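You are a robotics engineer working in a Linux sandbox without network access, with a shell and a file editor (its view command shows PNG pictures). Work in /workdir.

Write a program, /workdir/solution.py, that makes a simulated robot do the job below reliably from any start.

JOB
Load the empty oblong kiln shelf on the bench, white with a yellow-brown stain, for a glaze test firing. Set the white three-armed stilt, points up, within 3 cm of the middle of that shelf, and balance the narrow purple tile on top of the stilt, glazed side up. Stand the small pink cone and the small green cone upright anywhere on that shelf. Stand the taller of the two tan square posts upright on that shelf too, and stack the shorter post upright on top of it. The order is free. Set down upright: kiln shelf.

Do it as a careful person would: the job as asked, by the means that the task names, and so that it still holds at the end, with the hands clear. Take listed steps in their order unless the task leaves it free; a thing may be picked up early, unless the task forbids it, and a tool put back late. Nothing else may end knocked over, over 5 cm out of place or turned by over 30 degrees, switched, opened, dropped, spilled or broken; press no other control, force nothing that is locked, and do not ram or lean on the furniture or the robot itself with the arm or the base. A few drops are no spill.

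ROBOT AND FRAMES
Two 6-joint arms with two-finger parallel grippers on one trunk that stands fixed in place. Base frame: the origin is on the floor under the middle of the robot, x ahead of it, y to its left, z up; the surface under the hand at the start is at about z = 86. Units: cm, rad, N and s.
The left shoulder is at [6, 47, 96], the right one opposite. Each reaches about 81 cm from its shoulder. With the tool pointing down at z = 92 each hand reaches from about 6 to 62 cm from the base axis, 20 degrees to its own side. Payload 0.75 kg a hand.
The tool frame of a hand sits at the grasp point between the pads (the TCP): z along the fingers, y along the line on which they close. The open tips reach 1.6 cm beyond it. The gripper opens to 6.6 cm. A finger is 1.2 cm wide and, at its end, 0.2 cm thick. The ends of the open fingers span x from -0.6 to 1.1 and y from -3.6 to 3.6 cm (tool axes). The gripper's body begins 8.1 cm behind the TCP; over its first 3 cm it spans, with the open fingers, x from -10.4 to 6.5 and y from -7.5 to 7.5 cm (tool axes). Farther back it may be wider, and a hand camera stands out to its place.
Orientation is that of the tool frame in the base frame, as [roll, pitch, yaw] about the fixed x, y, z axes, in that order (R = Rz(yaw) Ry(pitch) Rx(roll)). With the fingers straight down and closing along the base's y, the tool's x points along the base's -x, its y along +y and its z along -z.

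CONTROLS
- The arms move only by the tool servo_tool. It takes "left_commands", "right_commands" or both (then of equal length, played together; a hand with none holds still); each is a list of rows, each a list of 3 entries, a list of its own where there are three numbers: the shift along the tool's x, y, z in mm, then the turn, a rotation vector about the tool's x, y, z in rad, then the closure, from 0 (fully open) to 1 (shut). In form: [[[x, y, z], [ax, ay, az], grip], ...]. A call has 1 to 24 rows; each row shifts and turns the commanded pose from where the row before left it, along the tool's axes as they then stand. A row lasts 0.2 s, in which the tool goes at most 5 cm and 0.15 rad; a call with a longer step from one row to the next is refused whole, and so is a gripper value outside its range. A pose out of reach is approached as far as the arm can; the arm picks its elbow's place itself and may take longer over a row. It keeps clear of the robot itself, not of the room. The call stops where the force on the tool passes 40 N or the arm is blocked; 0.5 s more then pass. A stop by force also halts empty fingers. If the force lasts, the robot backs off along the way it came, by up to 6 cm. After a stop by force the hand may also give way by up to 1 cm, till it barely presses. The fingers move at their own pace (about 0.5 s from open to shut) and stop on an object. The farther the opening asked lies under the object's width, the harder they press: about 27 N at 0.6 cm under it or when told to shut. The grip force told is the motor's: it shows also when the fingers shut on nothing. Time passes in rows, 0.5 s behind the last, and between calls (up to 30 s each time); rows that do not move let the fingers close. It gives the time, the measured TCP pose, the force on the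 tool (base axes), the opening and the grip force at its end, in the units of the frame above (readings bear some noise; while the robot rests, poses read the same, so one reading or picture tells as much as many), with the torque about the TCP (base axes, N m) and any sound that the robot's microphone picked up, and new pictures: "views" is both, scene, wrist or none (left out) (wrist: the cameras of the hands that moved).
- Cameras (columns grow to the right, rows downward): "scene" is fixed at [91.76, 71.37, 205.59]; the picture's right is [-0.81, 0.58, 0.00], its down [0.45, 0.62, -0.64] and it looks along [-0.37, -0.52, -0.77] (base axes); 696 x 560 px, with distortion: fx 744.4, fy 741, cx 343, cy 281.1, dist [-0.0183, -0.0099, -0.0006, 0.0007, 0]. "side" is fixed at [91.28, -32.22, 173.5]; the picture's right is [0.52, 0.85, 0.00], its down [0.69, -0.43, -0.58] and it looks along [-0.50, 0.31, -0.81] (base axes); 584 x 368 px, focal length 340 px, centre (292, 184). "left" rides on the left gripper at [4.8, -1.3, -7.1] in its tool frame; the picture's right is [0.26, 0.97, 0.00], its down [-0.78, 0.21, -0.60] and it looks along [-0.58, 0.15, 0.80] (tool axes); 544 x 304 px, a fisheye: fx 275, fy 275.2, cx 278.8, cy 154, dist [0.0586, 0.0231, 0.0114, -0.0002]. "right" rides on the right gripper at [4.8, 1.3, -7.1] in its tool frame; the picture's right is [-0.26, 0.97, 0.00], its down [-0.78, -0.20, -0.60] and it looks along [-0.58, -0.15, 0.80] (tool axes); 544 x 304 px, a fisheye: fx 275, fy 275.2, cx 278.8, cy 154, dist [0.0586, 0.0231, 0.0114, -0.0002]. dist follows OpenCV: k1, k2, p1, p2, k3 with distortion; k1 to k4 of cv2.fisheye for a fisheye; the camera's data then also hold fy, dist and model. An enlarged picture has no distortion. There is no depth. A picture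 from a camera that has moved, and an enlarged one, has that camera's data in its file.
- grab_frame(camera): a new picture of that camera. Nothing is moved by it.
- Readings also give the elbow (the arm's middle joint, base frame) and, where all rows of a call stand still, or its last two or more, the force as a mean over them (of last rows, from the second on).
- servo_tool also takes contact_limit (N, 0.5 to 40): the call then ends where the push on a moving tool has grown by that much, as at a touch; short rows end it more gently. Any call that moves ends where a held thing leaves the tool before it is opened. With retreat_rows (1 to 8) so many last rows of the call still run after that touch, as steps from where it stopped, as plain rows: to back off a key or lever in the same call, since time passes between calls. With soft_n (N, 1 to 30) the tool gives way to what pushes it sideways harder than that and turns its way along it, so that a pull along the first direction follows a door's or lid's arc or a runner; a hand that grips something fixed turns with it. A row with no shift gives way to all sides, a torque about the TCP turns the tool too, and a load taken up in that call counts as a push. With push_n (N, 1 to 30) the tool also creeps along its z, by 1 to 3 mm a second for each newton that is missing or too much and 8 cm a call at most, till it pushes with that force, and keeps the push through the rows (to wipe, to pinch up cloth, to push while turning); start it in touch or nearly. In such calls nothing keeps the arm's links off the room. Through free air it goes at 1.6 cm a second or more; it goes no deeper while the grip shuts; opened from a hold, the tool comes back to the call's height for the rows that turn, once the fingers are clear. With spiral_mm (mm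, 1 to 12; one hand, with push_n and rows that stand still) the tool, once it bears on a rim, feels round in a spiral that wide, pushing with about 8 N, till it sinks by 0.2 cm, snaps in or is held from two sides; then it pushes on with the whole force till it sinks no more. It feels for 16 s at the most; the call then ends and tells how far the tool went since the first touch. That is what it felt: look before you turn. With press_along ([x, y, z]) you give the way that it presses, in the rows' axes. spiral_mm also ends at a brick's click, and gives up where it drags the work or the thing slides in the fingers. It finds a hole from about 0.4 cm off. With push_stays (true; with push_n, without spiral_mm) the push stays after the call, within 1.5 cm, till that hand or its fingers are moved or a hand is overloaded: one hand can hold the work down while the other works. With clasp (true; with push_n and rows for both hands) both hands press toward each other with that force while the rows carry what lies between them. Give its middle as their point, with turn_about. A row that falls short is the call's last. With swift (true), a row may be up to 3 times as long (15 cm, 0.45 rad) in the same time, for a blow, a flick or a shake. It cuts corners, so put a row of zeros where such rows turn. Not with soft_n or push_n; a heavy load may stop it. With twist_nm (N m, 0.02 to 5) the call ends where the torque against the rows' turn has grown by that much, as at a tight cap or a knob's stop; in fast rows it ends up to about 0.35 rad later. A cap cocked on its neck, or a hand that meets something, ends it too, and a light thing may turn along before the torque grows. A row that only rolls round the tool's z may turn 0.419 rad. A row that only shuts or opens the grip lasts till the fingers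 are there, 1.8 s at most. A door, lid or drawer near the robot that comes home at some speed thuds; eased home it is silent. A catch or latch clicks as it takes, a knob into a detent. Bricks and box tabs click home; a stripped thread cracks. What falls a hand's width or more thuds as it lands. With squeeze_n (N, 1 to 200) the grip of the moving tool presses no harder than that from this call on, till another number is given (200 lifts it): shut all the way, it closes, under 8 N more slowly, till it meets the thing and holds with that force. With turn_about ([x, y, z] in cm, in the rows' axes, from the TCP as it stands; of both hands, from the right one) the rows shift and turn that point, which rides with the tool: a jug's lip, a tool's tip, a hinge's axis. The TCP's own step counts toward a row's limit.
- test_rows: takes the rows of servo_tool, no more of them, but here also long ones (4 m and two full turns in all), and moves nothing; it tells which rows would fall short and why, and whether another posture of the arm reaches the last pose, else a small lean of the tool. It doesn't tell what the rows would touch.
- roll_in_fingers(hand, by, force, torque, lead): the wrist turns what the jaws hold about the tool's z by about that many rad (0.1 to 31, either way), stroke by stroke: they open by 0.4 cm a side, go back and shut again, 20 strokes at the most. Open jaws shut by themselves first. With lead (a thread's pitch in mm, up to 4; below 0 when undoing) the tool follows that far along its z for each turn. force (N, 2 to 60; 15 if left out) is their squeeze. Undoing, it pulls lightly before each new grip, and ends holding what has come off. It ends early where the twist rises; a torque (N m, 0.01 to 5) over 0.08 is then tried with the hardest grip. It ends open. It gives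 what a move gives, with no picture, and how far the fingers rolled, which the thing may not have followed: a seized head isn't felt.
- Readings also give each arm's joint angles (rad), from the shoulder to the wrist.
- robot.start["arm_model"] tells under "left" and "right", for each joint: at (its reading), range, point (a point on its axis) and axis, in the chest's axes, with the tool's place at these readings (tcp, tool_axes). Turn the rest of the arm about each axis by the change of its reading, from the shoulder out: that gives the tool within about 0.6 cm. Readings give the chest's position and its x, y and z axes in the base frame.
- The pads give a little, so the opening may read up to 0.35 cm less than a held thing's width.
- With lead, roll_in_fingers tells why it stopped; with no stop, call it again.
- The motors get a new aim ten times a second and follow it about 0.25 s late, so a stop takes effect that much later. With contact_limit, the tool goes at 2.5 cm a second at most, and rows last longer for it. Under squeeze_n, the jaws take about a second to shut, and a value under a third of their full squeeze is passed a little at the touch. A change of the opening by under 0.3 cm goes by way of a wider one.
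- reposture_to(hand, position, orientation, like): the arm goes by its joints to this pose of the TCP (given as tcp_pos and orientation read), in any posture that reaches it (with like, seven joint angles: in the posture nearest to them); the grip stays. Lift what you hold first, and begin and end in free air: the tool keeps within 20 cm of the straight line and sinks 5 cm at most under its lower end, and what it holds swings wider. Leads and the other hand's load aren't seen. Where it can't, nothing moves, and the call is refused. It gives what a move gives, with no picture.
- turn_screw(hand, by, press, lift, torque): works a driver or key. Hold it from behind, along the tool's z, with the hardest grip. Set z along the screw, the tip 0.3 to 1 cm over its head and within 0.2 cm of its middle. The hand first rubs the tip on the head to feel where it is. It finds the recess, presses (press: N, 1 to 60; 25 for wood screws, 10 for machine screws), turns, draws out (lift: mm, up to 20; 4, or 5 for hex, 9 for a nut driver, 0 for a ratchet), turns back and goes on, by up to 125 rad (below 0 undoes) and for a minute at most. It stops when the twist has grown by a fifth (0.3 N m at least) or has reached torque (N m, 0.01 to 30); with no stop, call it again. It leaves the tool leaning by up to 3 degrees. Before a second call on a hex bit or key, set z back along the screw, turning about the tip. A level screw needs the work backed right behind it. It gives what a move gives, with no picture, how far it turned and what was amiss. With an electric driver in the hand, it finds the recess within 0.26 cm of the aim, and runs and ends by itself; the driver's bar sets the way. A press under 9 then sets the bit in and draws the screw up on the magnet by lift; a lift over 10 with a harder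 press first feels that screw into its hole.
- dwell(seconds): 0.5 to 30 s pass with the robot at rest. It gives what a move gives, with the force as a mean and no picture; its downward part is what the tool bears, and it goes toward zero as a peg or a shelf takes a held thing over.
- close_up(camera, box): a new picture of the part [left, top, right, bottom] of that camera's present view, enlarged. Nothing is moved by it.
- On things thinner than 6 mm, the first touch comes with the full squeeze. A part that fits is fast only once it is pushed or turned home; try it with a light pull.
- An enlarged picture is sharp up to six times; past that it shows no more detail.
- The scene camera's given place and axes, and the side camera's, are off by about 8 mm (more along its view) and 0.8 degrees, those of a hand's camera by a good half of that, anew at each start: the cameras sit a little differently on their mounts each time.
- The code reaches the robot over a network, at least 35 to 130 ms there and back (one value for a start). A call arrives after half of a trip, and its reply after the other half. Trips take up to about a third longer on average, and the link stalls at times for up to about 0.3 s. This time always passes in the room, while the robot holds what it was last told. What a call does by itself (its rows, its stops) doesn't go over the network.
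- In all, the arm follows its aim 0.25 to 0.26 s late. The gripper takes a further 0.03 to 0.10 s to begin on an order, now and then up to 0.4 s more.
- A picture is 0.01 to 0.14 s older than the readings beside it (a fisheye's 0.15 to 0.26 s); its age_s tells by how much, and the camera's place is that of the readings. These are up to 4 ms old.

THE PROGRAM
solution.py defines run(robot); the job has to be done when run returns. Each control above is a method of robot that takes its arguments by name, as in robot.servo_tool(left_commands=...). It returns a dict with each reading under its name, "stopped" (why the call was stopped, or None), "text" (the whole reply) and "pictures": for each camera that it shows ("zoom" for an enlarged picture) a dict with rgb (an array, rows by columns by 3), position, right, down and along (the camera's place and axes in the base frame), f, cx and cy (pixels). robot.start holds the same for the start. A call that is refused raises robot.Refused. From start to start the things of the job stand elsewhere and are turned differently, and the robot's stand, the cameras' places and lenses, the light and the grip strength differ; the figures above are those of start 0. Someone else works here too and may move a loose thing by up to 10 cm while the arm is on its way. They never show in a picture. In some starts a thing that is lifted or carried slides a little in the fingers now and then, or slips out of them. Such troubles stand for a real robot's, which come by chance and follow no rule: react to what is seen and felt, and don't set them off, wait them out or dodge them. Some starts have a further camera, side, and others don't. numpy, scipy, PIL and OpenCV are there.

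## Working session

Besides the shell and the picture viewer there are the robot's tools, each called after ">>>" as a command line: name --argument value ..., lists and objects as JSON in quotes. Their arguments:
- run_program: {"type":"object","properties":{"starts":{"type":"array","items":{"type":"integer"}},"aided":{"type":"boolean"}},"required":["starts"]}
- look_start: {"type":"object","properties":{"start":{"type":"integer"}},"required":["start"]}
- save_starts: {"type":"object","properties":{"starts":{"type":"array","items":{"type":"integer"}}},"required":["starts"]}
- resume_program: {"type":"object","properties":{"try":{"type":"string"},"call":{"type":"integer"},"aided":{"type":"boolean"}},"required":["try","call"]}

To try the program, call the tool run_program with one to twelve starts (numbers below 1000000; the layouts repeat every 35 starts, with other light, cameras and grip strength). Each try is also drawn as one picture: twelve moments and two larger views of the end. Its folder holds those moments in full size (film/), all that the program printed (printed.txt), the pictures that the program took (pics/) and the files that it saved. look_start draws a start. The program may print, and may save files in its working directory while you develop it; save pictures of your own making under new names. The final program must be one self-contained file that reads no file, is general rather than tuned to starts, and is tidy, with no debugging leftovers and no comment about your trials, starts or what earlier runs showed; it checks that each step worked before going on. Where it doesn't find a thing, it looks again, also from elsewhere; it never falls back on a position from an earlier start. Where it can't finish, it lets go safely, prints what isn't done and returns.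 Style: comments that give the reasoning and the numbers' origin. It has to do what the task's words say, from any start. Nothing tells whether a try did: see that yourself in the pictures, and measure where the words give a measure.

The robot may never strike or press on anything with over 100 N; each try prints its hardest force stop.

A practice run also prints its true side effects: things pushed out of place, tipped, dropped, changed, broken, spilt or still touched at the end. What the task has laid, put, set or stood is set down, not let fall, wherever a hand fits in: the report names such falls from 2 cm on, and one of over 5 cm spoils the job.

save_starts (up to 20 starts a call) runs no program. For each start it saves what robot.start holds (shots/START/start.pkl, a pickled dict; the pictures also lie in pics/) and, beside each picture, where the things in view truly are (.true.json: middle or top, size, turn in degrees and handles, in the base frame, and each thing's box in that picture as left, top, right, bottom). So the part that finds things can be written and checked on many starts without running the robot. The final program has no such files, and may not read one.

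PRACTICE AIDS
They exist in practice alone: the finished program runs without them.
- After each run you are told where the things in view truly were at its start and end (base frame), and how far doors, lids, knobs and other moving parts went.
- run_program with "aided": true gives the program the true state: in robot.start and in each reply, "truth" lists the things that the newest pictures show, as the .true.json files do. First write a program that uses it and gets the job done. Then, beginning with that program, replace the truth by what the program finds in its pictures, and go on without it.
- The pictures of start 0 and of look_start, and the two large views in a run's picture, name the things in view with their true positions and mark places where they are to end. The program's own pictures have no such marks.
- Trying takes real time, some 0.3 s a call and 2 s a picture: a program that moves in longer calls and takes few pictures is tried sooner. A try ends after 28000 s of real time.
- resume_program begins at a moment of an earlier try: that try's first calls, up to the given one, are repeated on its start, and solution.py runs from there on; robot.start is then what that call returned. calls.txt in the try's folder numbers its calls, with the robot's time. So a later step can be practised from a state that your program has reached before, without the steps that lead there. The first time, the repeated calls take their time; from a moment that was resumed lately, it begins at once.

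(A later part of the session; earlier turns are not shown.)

```bash
cd /workdir && awk '$1>100 && $1<215' runs/018_start1888/log.txt | cut -c1-190
```

```text
 107.8   look left v008 c49 was off [-0.02 -0.1   0.11] [-0.48  0.31  0.09] deg sd 0.01 
 107.8    check stilt True q0.96 s0.98 [ 0.08 -0.04  0.  ] [ 0.  -0.   0.1] 
 107.8   move left [28.47  8.62 91.98] first None miss [ 0.2   0.16 -0.11] 0.7 deg calls 0 lead [0. 0. 0. 0. 0. 0.]
 112.7   move left [29.61  8.98 88.19] first [ 0.13 -0.15  0.24] miss [ 0.02 -0.07  0.07] 0.2 deg calls 2 lead [-1.  3. -6.  0.  5. -2.]
 113.5   look left v009 c53 was off [-0.   -0.    0.02] [-0.04  0.05  0.08] deg sd 0.01 
 113.5    check stilt True q0.95 s0.76 [0.08 0.06 0.  ] [-0.    0.    0.49] 
 119.0   move left [30.21  9.18 86.48] first [-0.09 -0.02  0.15] miss [0.04 0.04 0.05] 0.2 deg calls 3 lead [-0. -1. -3. -2.  0.  4.]
 120.4   gap 0 -> 1.11 c57
 122.6       TRUTH stilt [32.3  7.9 89.5] y-43.0 t1 foot 88.2
 122.6   move left [30.17  9.14 88.73] first [0.09 0.07 0.06] miss [0.09 0.07 0.06] 0.1 deg calls 1 lead [-0. -0. -1. -1.  0.  2.]
 123.3   look left v010 c60 was off [0.03 0.01 0.  ] [ 0.02  0.04 -0.01] deg sd 0.01 
 123.3    in hand q0.98 s0.16 u0.98 [-0.  0. -0.] [0. 0. 0.] gap 1.11 (32.10 9.76 88.33 y78)
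 123.3    check tall post True q0.99 s0.41 [-0.39 -0.22  0.  ] [ 0.    0.   -0.05] 
 123.3  replan stilt 3.5 8s left False -> (59.18 5.55 88.20 y15) lean 35 at [-1.1   1.85  0.43] c60
 137.2       TRUTH stilt [41.6  0.1 89.9] y-79.0 t49 foot 86.0
 141.0       TRUTH stilt [49.5  0.  92.1] y-134.0 t114 foot 87.8
 141.0   follow left 11.0 miss [ 0.05 -0.06 -0.19] q [ 0.82  0.71  0.92 -0.11  0.94  0.27]
 141.8   look left v011 c64 was off [-0.06 -0.   -0.06] [ 0.29 -0.01 -0.11] deg sd 0.02 
 141.8    in hand q0.59 s0.15 u0.51 [-0.  0. -0.] [0. 0. 0.] gap 1.11 (53.35 -0.27 94.56 y26)
 146.1       TRUTH stilt [54.5  7.7 89.9] y-160.0 t152 foot 86.9
 146.1   follow left 11.0 miss [-0.03  0.   -0.23] q [ 0.62  0.75  0.99  0.18  0.83 -0.24]
 146.9   look left v012 c67 was off [-0.   -0.02 -0.02] [ 0.3   0.06 -0.06] deg sd 0.02 
 146.9    in hand q0.59 s0.13 u0.29 [-0.  0. -0.] [0. 0. 0.] gap 1.1 (59.20 5.46 90.74 y15)
 146.9   move left [57.64  7.06 90.93] first None miss [-0.02  0.09 -0.24] 0.1 deg calls 0 lead [-0. -0. -0. -0.  0.  0.]
 150.5       TRUTH stilt [54.4  8.  89.6] y-164.0 t172 foot 87.8
 152.8       TRUTH stilt [54.3  8.2 89.4] y-165.0 t180 foot 88.2
 152.8   move left [57.64  7.06 89.13] first [-0.14  0.07 -0.58] miss [-0.03 -0.11  0.12] 0.5 deg calls 3 lead [ 1. 14. -5. -5. 12.  5.]
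 156.9   move left [57.64  7.06 88.57] first [-0.25  0.04 -0.42] miss [-0.1   0.01 -0.44] 0.4 deg calls 3 lead [ 1. 13.  2. -1. 12. -1.]
 158.4   gap 3.6 -> 3.54 c74
 161.4   move left [56.22  8.18 93.98] first [ 0.19 -0.15  0.54] miss [ 0.19 -0.15  0.54] 0.8 deg calls 1 lead [ 1.  6.  1. -1.  6. -1.]
 162.1   look left v013 c77 was off [-0.03  0.    0.02] [-0.1  -0.02  0.05] deg sd 0.02 
 162.1    search stilt False 2.4s
 162.1    check stilt False q0.23 s0.90 [0. 0. 0.] [0. 0. 0.] LOST
 162.1 TROUBLE the stilt is not where it was c77
 169.3   move left [ 54.48   9.77 100.54] first [ 0.06 -0.15  0.24] miss [ 0.06 -0.15  0.24] 0.4 deg calls 1 lead [ 0.  3.  1. -0.  3. -0.]
 177.3   scene v014 c81
 177.3   scene v015 c82 [59.18  5.55 90.2 ]
 177.3    search stilt False 0.7s
 177.3    check stilt False q0.16 s1.00 [0. 0. 0.] [0. 0. 0.] LOST
 177.3    search stilt False 1.6s
 177.3    search stilt False 3.0s
 184.8   gap 6.6 -> 6.59 c83
 193.4   look left v016 c87 was off [-0.01 -0.01 -0.02] [ 0.   -0.08  0.07] deg sd 0.02 
 193.4    search stilt False 2.8s
 207.1   gap 6.6 -> 6.59 c90
```

```bash
cd /workdir; wc -l dev/p*.py; cat dev/build.sh; ls runs | tail -20
```

```text
    83 dev/p0_base.py
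   110 dev/p1_view.py
   219 dev/p2_shapes.py
    75 dev/p3_shelf.py
   166 dev/p4_map.py
   151 dev/p5_find.py
    69 dev/p6_chain.py
   246 dev/p7_arm.py
   258 dev/p8_world.py
   448 dev/p9_plan.py
   349 dev/pA_job.py
  2174 total
#!/bin/sh
cd /workdir; cat $(LC_ALL=C ls dev/p[0-9A-Z]_*.py) > dev/lib.py; cat dev/lib.py "$@" > solution.py
015_start1666
015_start1703
015_start1740
015_start1777
015_start1814
015_start1851
016_start1592
017_start1814
018_start1592
018_start1814
018_start1888
018_start1925
018_start1962
018_start1999
018_start2036
018_start2073
018_start2110
018_start2147
018_start2184
018_start2221
```

```bash
cd /workdir; cat dev/p0_base.py dev/p1_view.py dev/p2_shapes.py
```

```text
import contextlib
import copy
import functools
import itertools
from collections import namedtuple

import cv2
import numpy as np
from scipy.spatial import ConvexHull
from scipy.spatial.transform import Rotation

BENCH_Z = 86.0
UP = np.array([0.0, 0.0, 1.0])
DEG = np.pi / 180


# ---------------------------------------------------------------------------
# Poses are 4 x 4 matrices, lengths are in cm
# ---------------------------------------------------------------------------

def rot(vector):
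    return cv2.Rodrigues(np.asarray(vector, float))[0]


def rotvec(matrix):
    return Rotation.from_matrix(matrix[:3, :3]).as_rotvec()


def pose(turn, place):
    result = np.eye(4)
    result[:3, :3], result[:3, 3] = turn, place
    return result


def flat_pose(x, y, z, yaw):
    return pose(rot([0, 0, yaw]), [x, y, z])


def inverse(frame):
    return pose(frame[:3, :3].T, -frame[:3, :3].T @ frame[:3, 3])


def apply(frame, points):
    return np.asarray(points, float) @ frame[:3, :3].T + frame[:3, 3]


def shifted(frame, shift):
    return pose(frame[:3, :3], frame[:3, 3] + shift)


def nudged(frame, step):
    """The frame shifted by step[:3] and turned about its own origin by step[3:], in base axes."""
    return pose(rot(step[3:6]) @ frame[:3, :3], frame[:3, 3] + step[:3])


def difference(frame, origin):
    """The step for which nudged(origin, step) is the frame."""
    return np.r_[frame[:3, 3] - origin[:3, 3], rotvec(frame[:3, :3] @ origin[:3, :3].T)]


def yaw_of(frame):
    return np.arctan2(frame[1, 0], frame[0, 0])


def wrap(angle, period=2 * np.pi):
    return (angle + period / 2) % period - period / 2


def robust_fit(residuals, start, spread, scale, rounds=6):
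    """Gauss-Newton with Cauchy weights and a prior of that spread round zero.

    Gives the parameters and their covariance; `scale` is the residuals' noise.
    """
    x, spread = np.array(start, float), np.asarray(spread, float)
    for _ in range(rounds):
        r = residuals(x)
        slopes = np.array([(residuals(x + 1e-4 * e) - r) / 1e-4 for e in np.eye(len(x))]).T
        weight = 1 / (1 + (r / (1.5 * scale)) ** 2) / scale ** 2
        normal = slopes.T @ (slopes * weight[:, None]) + np.diag(spread ** -2)
        x -= np.linalg.solve(normal, slopes.T @ (weight * r) + x / spread ** 2)
    return x, np.linalg.inv(normal)


# ---------------------------------------------------------------------------
# Pictures
# ---------------------------------------------------------------------------

def sample(image, pixels):
    """Interpolated values at an (a, b, 2) array of pixels; zero outside the image."""
    pixels = np.clip(pixels, -10, 1e4).astype(np.float32)
    return cv2.remap(image, pixels[..., 0], pixels[..., 1], cv2.INTER_LINEAR)


def blur(image, sigma):
    return cv2.GaussianBlur(image, (0, 0), sigma)


def grow(mask, pixels):
    size = 2 * abs(int(pixels)) + 1
    work = cv2.dilate if pixels > 0 else cv2.erode
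    return work(mask.astype(np.uint8), np.ones((size, size), np.uint8)) > 0


class View:
    """A picture with its lens and with the pose that we believe its camera had."""

    def __init__(self, picture):
        self.rgb = picture["rgb"].astype(np.float32)
        axes = np.array([picture["right"], picture["down"], picture["along"]], float).T
        self.frame = pose(Rotation.from_matrix(axes).as_matrix(), picture["position"])
        self.focal = np.array([picture["f"], picture.get("fy", picture["f"])], float)
        # The given centre counts from the first pixel's corner, arrays from its middle.
        self.centre = np.array([picture["cx"], picture["cy"]], float) - 0.5
        self.lens, self.dist = picture.get("model"), picture.get("dist")
        self.size = np.array(self.rgb.shape[1::-1])
        self.smooth = blur(self.rgb, 0.8)
        self.usable = np.ones(self.rgb.shape[:2], bool)
        self.wood = None

    def project(self, points, frame=None):
        frame = self.frame if frame is None else frame
        local = (np.asarray(points, float) - frame[:3, 3]) @ frame[:3, :3]
        xy = local[..., :2] / np.maximum(local[..., 2:], 1e-2)
        if self.lens is not None:
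            k = self.dist
            if self.lens == "fisheye":
                r = np.linalg.norm(xy, axis=-1, keepdims=True) + 1e-9
                t = np.arctan(r)
                xy = xy / r * t * (1 + k[0] * t ** 2 + k[1] * t ** 4 + k[2] * t ** 6 + k[3] * t ** 8)
            else:
                # Far outside the picture the polynomial would fold back into it.
                r2 = np.minimum((xy ** 2).sum(-1, keepdims=True), 1.5)
                x, y = xy[..., :1], xy[..., 1:]
                xy = xy * (1 + k[0] * r2 + k[1] * r2 ** 2 + k[4] * r2 ** 3) + np.concatenate(
                    [2 * k[2] * x * y + k[3] * (r2 + 2 * x * x),
                     k[2] * (r2 + 2 * y * y) + 2 * k[3] * x * y], -1)
        return xy * self.focal + self.centre

    def rays(self, pixels):
        """Base-frame directions through pixels of a picture without distortion."""
        xy = (np.asarray(pixels, float) - self.centre) / self.focal
        return np.concatenate([xy, np.ones_like(xy[..., :1])], -1) @ self.frame[:3, :3].T

    def at_height(self, pixels, z):
        rays = self.rays(pixels)
        return self.frame[:3, 3] + rays * (z - self.frame[2, 3]) / np.minimum(rays[..., 2:], -1e-3)

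    def shows(self, pixels, mask=None):
        """Which pixels lie in the picture and in the mask (by default, its usable part)."""
        x, y = pixels[..., 0] + 0.5, pixels[..., 1] + 0.5
        inside = (x >= 0) & (y >= 0) & (x < self.size[0]) & (y < self.size[1])
        mask = self.usable if mask is None else mask
        return inside & mask[(y * inside).astype(int), (x * inside).astype(int)]

    def pixels_per_cm(self, point):
        return self.focal[0] / max((point - self.frame[:3, 3]) @ self.frame[:3, 2], 1.0)


def stitch(whole, tiles):
    """One large picture from close-ups of a fixed camera.

    Each close-up has an exposure of its own, so its broad shading is taken from the whole picture.
    """
    focal = np.mean([tile.focal[0] for tile in tiles])
    low = np.min([-tile.centre / tile.focal for tile in tiles], 0)
    high = np.max([(tile.size - 1 - tile.centre) / tile.focal for tile in tiles], 0)
    size = np.ceil((high - low) * focal).astype(int)
    total, weights = np.zeros((size[1], size[0], 3), np.float32), np.zeros(size[::-1], np.float32)
    for tile in tiles:
        grid = np.stack(np.meshgrid(np.arange(tile.size[0]), np.arange(tile.size[1])), -1)
        pixels = whole.project(whole.frame[:3, 3] + tile.rays(grid))
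        coarse, seen = sample(whole.rgb, pixels), grow(whole.shows(pixels), -4)
        matched = np.empty_like(tile.rgb)
        levels = np.linspace(1, 99, 25)
        for c in range(3):
            have = np.r_[0, np.percentile(blur(tile.rgb[..., c], 1.5)[seen], levels), 256]
            want = np.r_[0, np.percentile(coarse[..., c][seen], levels), 256]
            curve = np.polyfit(have[:-1], want[:-1], 2)
            matched[..., c] = np.polyval(curve, np.minimum(tile.rgb[..., c], have[-2] + 30))
        zoom = focal / tile.focal
        warp = np.c_[np.diag(zoom), -low * focal - tile.centre * zoom]
        # Weights that fade toward a tile's border hide the seams.
        weight = (np.minimum(grid, tile.size - 1 - grid).min(-1).clip(0, 20)).astype(np.float32)
        total += cv2.warpAffine(matched * weight[..., None], warp, tuple(size))
        weights += cv2.warpAffine(weight, warp, tuple(size))
    axes = whole.frame[:3, :3].T
    view = View(dict(rgb=(total / np.maximum(weights, 1e-3)[..., None]).clip(0, 255),
                     right=axes[0], down=axes[1], along=axes[2], position=whole.frame[:3, 3],
                     f=focal, cx=0.5 - low[0] * focal, cy=0.5 - low[1] * focal))
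    view.usable = weights > 0.5
    return view


# ---------------------------------------------------------------------------
# The things' shapes, measured in close-ups. Origin: middle of the foot, z up.
# ---------------------------------------------------------------------------

def box(x0, x1, y0, y1, z0, z1):
    return np.array(list(itertools.product((x0, x1), (y0, y1), (z0, z1))), float)


def ring(radius, z, corners=8, x=0.0):
    angles = np.arange(corners) * 2 * np.pi / corners
    return np.c_[x + radius * np.cos(angles), radius * np.sin(angles), np.full(corners, z)]


class Shape:
    """Convex parts, and points along their edges and along marks on their faces.

    `core` lists points at which the thing shows its colour, and `symmetry` tells how often it looks
    the same in one turn.
    """

    def __init__(self, parts, marks=(), core=(), spacing=0.25, symmetry=1, outline=True):
        self.parts = [np.array(part, float) for part in parts]
        self.core, self.symmetry = np.array(core, float), symmetry
        self.corners = np.vstack(self.parts)
        self.height = self.corners[:, 2].max()
        self.middle = np.array([0, 0, self.height / 2])
        self.radius = np.linalg.norm(self.corners - self.middle, axis=1).max()
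        self.planes, edges = [], []
        for index, part in enumerate(self.parts):
            hull = ConvexHull(part)
            self.planes.append(np.unique(hull.equations.round(4), axis=0).astype(np.float32))
            for face, others in enumerate(hull.neighbors if outline else []):
                for k, other in enumerate(others):
                    normals = hull.equations[[face, other], :3]
                    if other > face and normals[0] @ normals[1] < 0.9999:
                        edges.append((*part[np.delete(hull.simplices[face], k)], *normals, index))
        for loop, normal in marks:
            edges += [(a, b, normal, normal, 0) for a, b in zip(loop, np.roll(loop, -1, 0))]
        rows = []
        for a, b, first, second, index in edges:
            length = np.linalg.norm(b - a)
            count = int(round(length / spacing))
            rows += [np.r_[a + (b - a) * (i + 0.5) / count, (b - a) / length, first, second, index]
                     for i in range(count)]
        rows = np.array(rows)
        self.points, self.tangents, self.first, self.second = np.split(rows[:, :12], 4, 1)
        self.owner = rows[:, 12].astype(int)
        # Fewer points do for collision tests.
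        points = np.vstack([self.corners, self.points])
        self.skin = points[np.unique(np.round(points / (3 * spacing)), axis=0, return_index=True)[1]]
        # A blunt edge shows only where it is part of the outline.
        creases = (self.first * self.second).sum(1)
        self.blunt = (creases > 0.65) & (creases < 0.99995)

    def hides(self, eye, points, owner=None):
        """Which points a part other than their own covers, all in the shape's frame."""
        hidden = np.zeros(len(points), bool)
        for index, planes in enumerate(self.planes):
            near = points @ planes[:, :3].T + planes[:, 3] - 0.01
            slope = (eye - points) @ planes[:, :3].T
            cut = -near / np.where(np.abs(slope) < 1e-9, 1e-9, slope)
            enter = np.where(slope < 0, cut, 0).max(1).clip(0)
            leave = np.where(slope >= 0, cut, 1).min(1).clip(None, 1)
            hidden |= (enter < leave) & (True if owner is None else owner != index)
        return hidden

    def visible(self, eye):
        first = ((eye - self.points) * self.first).sum(1) > 0
        second = ((eye - self.points) * self.second).sum(1) > 0
        seen = np.where(self.blunt, first ^ second, first | second)
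        if len(self.parts) > 1:
            seen[seen] = ~self.hides(eye, self.points[seen], self.owner[seen])
        return seen

    def distance(self, points):
        """How far points lie outside (beside corners, a little too low); below zero inside."""
        columns = np.ones((4, points.size // 3), np.float32)
        columns[:3] = points.reshape(-1, 3).T
        return np.min([(planes @ columns).max(0) for planes in self.planes], 0).reshape(points.shape[:-1])


def post_shape(width, height, bore):
    # The flanks bulge: the corners stand in by 5.5 % of the half width.
    half, corner = width / 2, width / 2 * 0.945
    section = [(corner * x, corner * y) for x in (-1, 1) for y in (-1, 1)]
    section += [(half, 0), (-half, 0), (0, half), (0, -half)]
    return Shape([[(x, y, z) for x, y in section for z in (0, height)]],
                 [(ring(bore, height, 16), UP), (ring(bore, 0, 16), -UP)],
                 np.vstack([ring(1.4, share * height, 4) for share in (0.2, 0.6, 1)]), 0.35, 4)


def three_times(points):
    return [np.array(points) @ rot([0, 0, k * 120 * DEG]).T for k in range(3)]


# The stilt's origin is its hub. Each arm carries a point 2.8 cm out.
ARM_TOP = 1.05
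STILT_PARTS = (three_times(box(0, 3.36, -0.58, 0.58, 0, ARM_TOP))
               + three_times(np.vstack([ring(0.37, ARM_TOP, x=2.8), ring(0.08, 2.3, x=2.8)])))
# A cone is a three-sided spike on a plate.
CONE_SHAPE = Shape([box(-1.68, 1.68, -1.28, 1.28, 0, 0.65),
                    [(0.61, 0, 0.65), (-0.75, 0.8, 0.65), (-0.75, -0.8, 0.65),
                     (0.7, 0, 6.15), (0.41, 0.18, 6.15), (0.41, -0.18, 6.15)]],
                   core=np.vstack([box(-1.15, 1.15, -0.8, 0.8, 0.65, 0.65)[::2],
                                   [(-0.2, 0, 1.5), (-0.05, 0, 2.5), (0.1, 0, 3.5)]]))
SHAPES = {
    "stilt": Shape(STILT_PARTS, core=np.vstack(three_times([(x, 0, ARM_TOP) for x in (0.5, 1.1, 1.7)])),
                   symmetry=3),
    "tile": Shape([box(-7.58, 7.58, -0.92, 0.92, 0, 0.94)],
                  core=[(x, 0, 0.94) for x in np.linspace(-7, 7, 9)], spacing=0.3, symmetry=2),
    "pink cone": CONE_SHAPE,
    "green cone": CONE_SHAPE,
    "tall post": post_shape(4.22, 10.15, 1.01),
    "short post": post_shape(3.84, 5.03, 0.91),
}
# The order of work: the far middle first, and the stack last, so that no arm has to pass it.
THINGS = list(SHAPES)


def lying(shape, down):
    """The pose in which the shape lies over the origin with that direction of its own pointing down."""
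    frame = pose(Rotation.align_vectors(-UP, down)[0].as_matrix(), np.zeros(3))
    return shifted(frame, -np.r_[apply(frame, shape.core).mean(0)[:2], apply(frame, shape.corners)[:, 2].min()])


# How a thing can lie once it has fallen over. A cone then rests on its tip and an edge of its plate.
UPRIGHT = np.eye(4)
FALLEN_CONE = [lying(CONE_SHAPE, down) for down in ((1, 0, 0.18), (-1, 0, 0.38), (0, 1, 0.2), (0, -1, 0.2))]
FALLEN = {"stilt": [], "tile": [], "pink cone": FALLEN_CONE, "green cone": FALLEN_CONE,
          **{name: [lying(SHAPES[name], (1, 0, 0))] for name in ("tall post", "short post")}}

# The shelf is 50 x 25 x 2.2. Its white coat ends short of the tan rim, and that border is the
# sharpest line on it.
SHELF_HALF, SHELF_HEIGHT = np.array([25.0, 12.5]), 2.2
COAT_HALF = np.array([24.17, 12.08])
SHELF_Z = BENCH_Z + SHELF_HEIGHT
SHAPES["shelf"] = Shape(
    [box(-SHELF_HALF[0], SHELF_HALF[0], -SHELF_HALF[1], SHELF_HALF[1], 0, SHELF_HEIGHT)],
    [(np.array([[*(COAT_HALF * signs), SHELF_HEIGHT] for signs in ((1, 1), (-1, 1), (-1, -1), (1, -1))]), UP)],
    spacing=0.6, symmetry=2, outline=False)


def silhouette(view, shape, frame, mask=None):
    """The pixels that the shape covers in that pose, drawn into the mask if one is given."""
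    mask = np.zeros(view.usable.shape, np.uint8) if mask is None else mask
    for part in shape.parts:
        points = apply(frame, part)
        depth = (points - view.frame[:3, 3]) @ view.frame[:3, 2]
        if (depth < 1).all():
            continue
        # Corners behind the camera give way to the points where their edges leave its view.
        front, back = points[depth >= 1], points[depth < 1]
        share = (depth[depth >= 1, None] - 1) / (depth[depth >= 1, None] - depth[None, depth < 1])
        cuts = front[:, None] + share[..., None] * (back[None] - front[:, None])
        pixels = view.project(np.vstack([front, cuts.reshape(-1, 3)])).clip(-3e4, 3e4)
        cv2.fillConvexPoly(mask, cv2.convexHull((pixels * 8).astype(np.int32)), 1, shift=3)
    return mask


def hidden_by(solids, eye, points):
    """Which points one of the solids, each a shape and its pose, hides from the eye."""
    hidden = np.zeros(len(points), bool)
    for shape, frame in solids:
        hidden |= shape.hides(apply(inverse(frame), eye), apply(inverse(frame), points))
    return hidden


def edge_matches(view, shape, frame, reach, others=(), whiteness=False):
    """Looks across the shape's visible edges, `reach` pixels each way, for the sharpest step.

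    Gives the edge points (shape's frame), their normals and matches in the picture, and the steps'
    heights. With `whiteness`, only a fall from white on the way outward counts.
    """
    eye = view.frame[:3, 3]
    seen = shape.visible(apply(inverse(frame), eye))
    local, tangents = shape.points[seen], shape.tangents[seen]
    points = apply(frame, local)
    pixels = view.project(points)
    along = view.project(points + 0.05 * tangents @ frame[:3, :3].T) - pixels
    along /= np.linalg.norm(along, axis=1, keepdims=True) + 1e-9
    normals = along[:, ::-1] * [-1, 1]
    keep = ((points - eye) @ view.frame[:3, 2] > 2) & ~hidden_by(others, eye, points)
    for side in (-1, 0, 1):
        keep &= view.shows(pixels + side * (reach + 2) * normals)
    local, pixels, along, normals = local[keep], pixels[keep], along[keep], normals[keep]
    if not len(local):
        return local, normals, pixels, np.zeros(0)
    steps = np.arange(-int(reach) - 2, int(reach) + 3)
    line = pixels[:, None] + steps[None, :, None] * normals[:, None]
    profile = sum(sample(view.rgb, line + t * along[:, None]) for t in (-1.5, 0, 1.5)) / 3
    if whiteness:
        # The rim has about half the coat's blue; what is darker still must not count again.
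        blue = (profile[..., 2] / (profile[..., 2].max(1, keepdims=True) + 10)).clip(0.5)
        strength = (blue[:, :-2] - blue[:, 2:]).clip(0)
    else:
        # A change of hue marks an outline more surely than one of brightness, as shadows have too.
        change = np.log((profile[:, 2:] + 25) / (profile[:, :-2] + 25))
        mean = change.mean(-1, keepdims=True)
        strength = np.sqrt(mean[..., 0] ** 2 + 3 * ((change - mean) ** 2).sum(-1))
    nearness = np.exp(-0.5 * (steps[2:-2] / (0.8 * reach)) ** 2)
    peaks = (strength[:, 1:-1] >= strength[:, 2:]) & (strength[:, 1:-1] >= strength[:, :-2])
    best = (np.sqrt(strength[:, 1:-1]) * peaks * nearness).argmax(1) + 1
    rows = np.arange(len(best))
    before, peak, after = (strength[rows, best + k] for k in (-1, 0, 1))
    offset = steps[best + 1] + (0.5 * (after - before) / (2 * peak - before - after + 1e-6)).clip(-0.5, 0.5)
    return local, normals, pixels + offset[:, None] * normals, peak * peaks[rows, best - 1]


def edge_misses(view, matches, frame, camera=None):
    """How far, in pixels, the edges in that pose lie from their matches."""
    local, normals, matched, _ = matches
    return ((view.project(apply(frame, local), camera) - matched) * normals).sum(1)


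def strong(matches, least=0.05):
    keep = matches[3] > least
    return tuple(part[keep] for part in matches)
```

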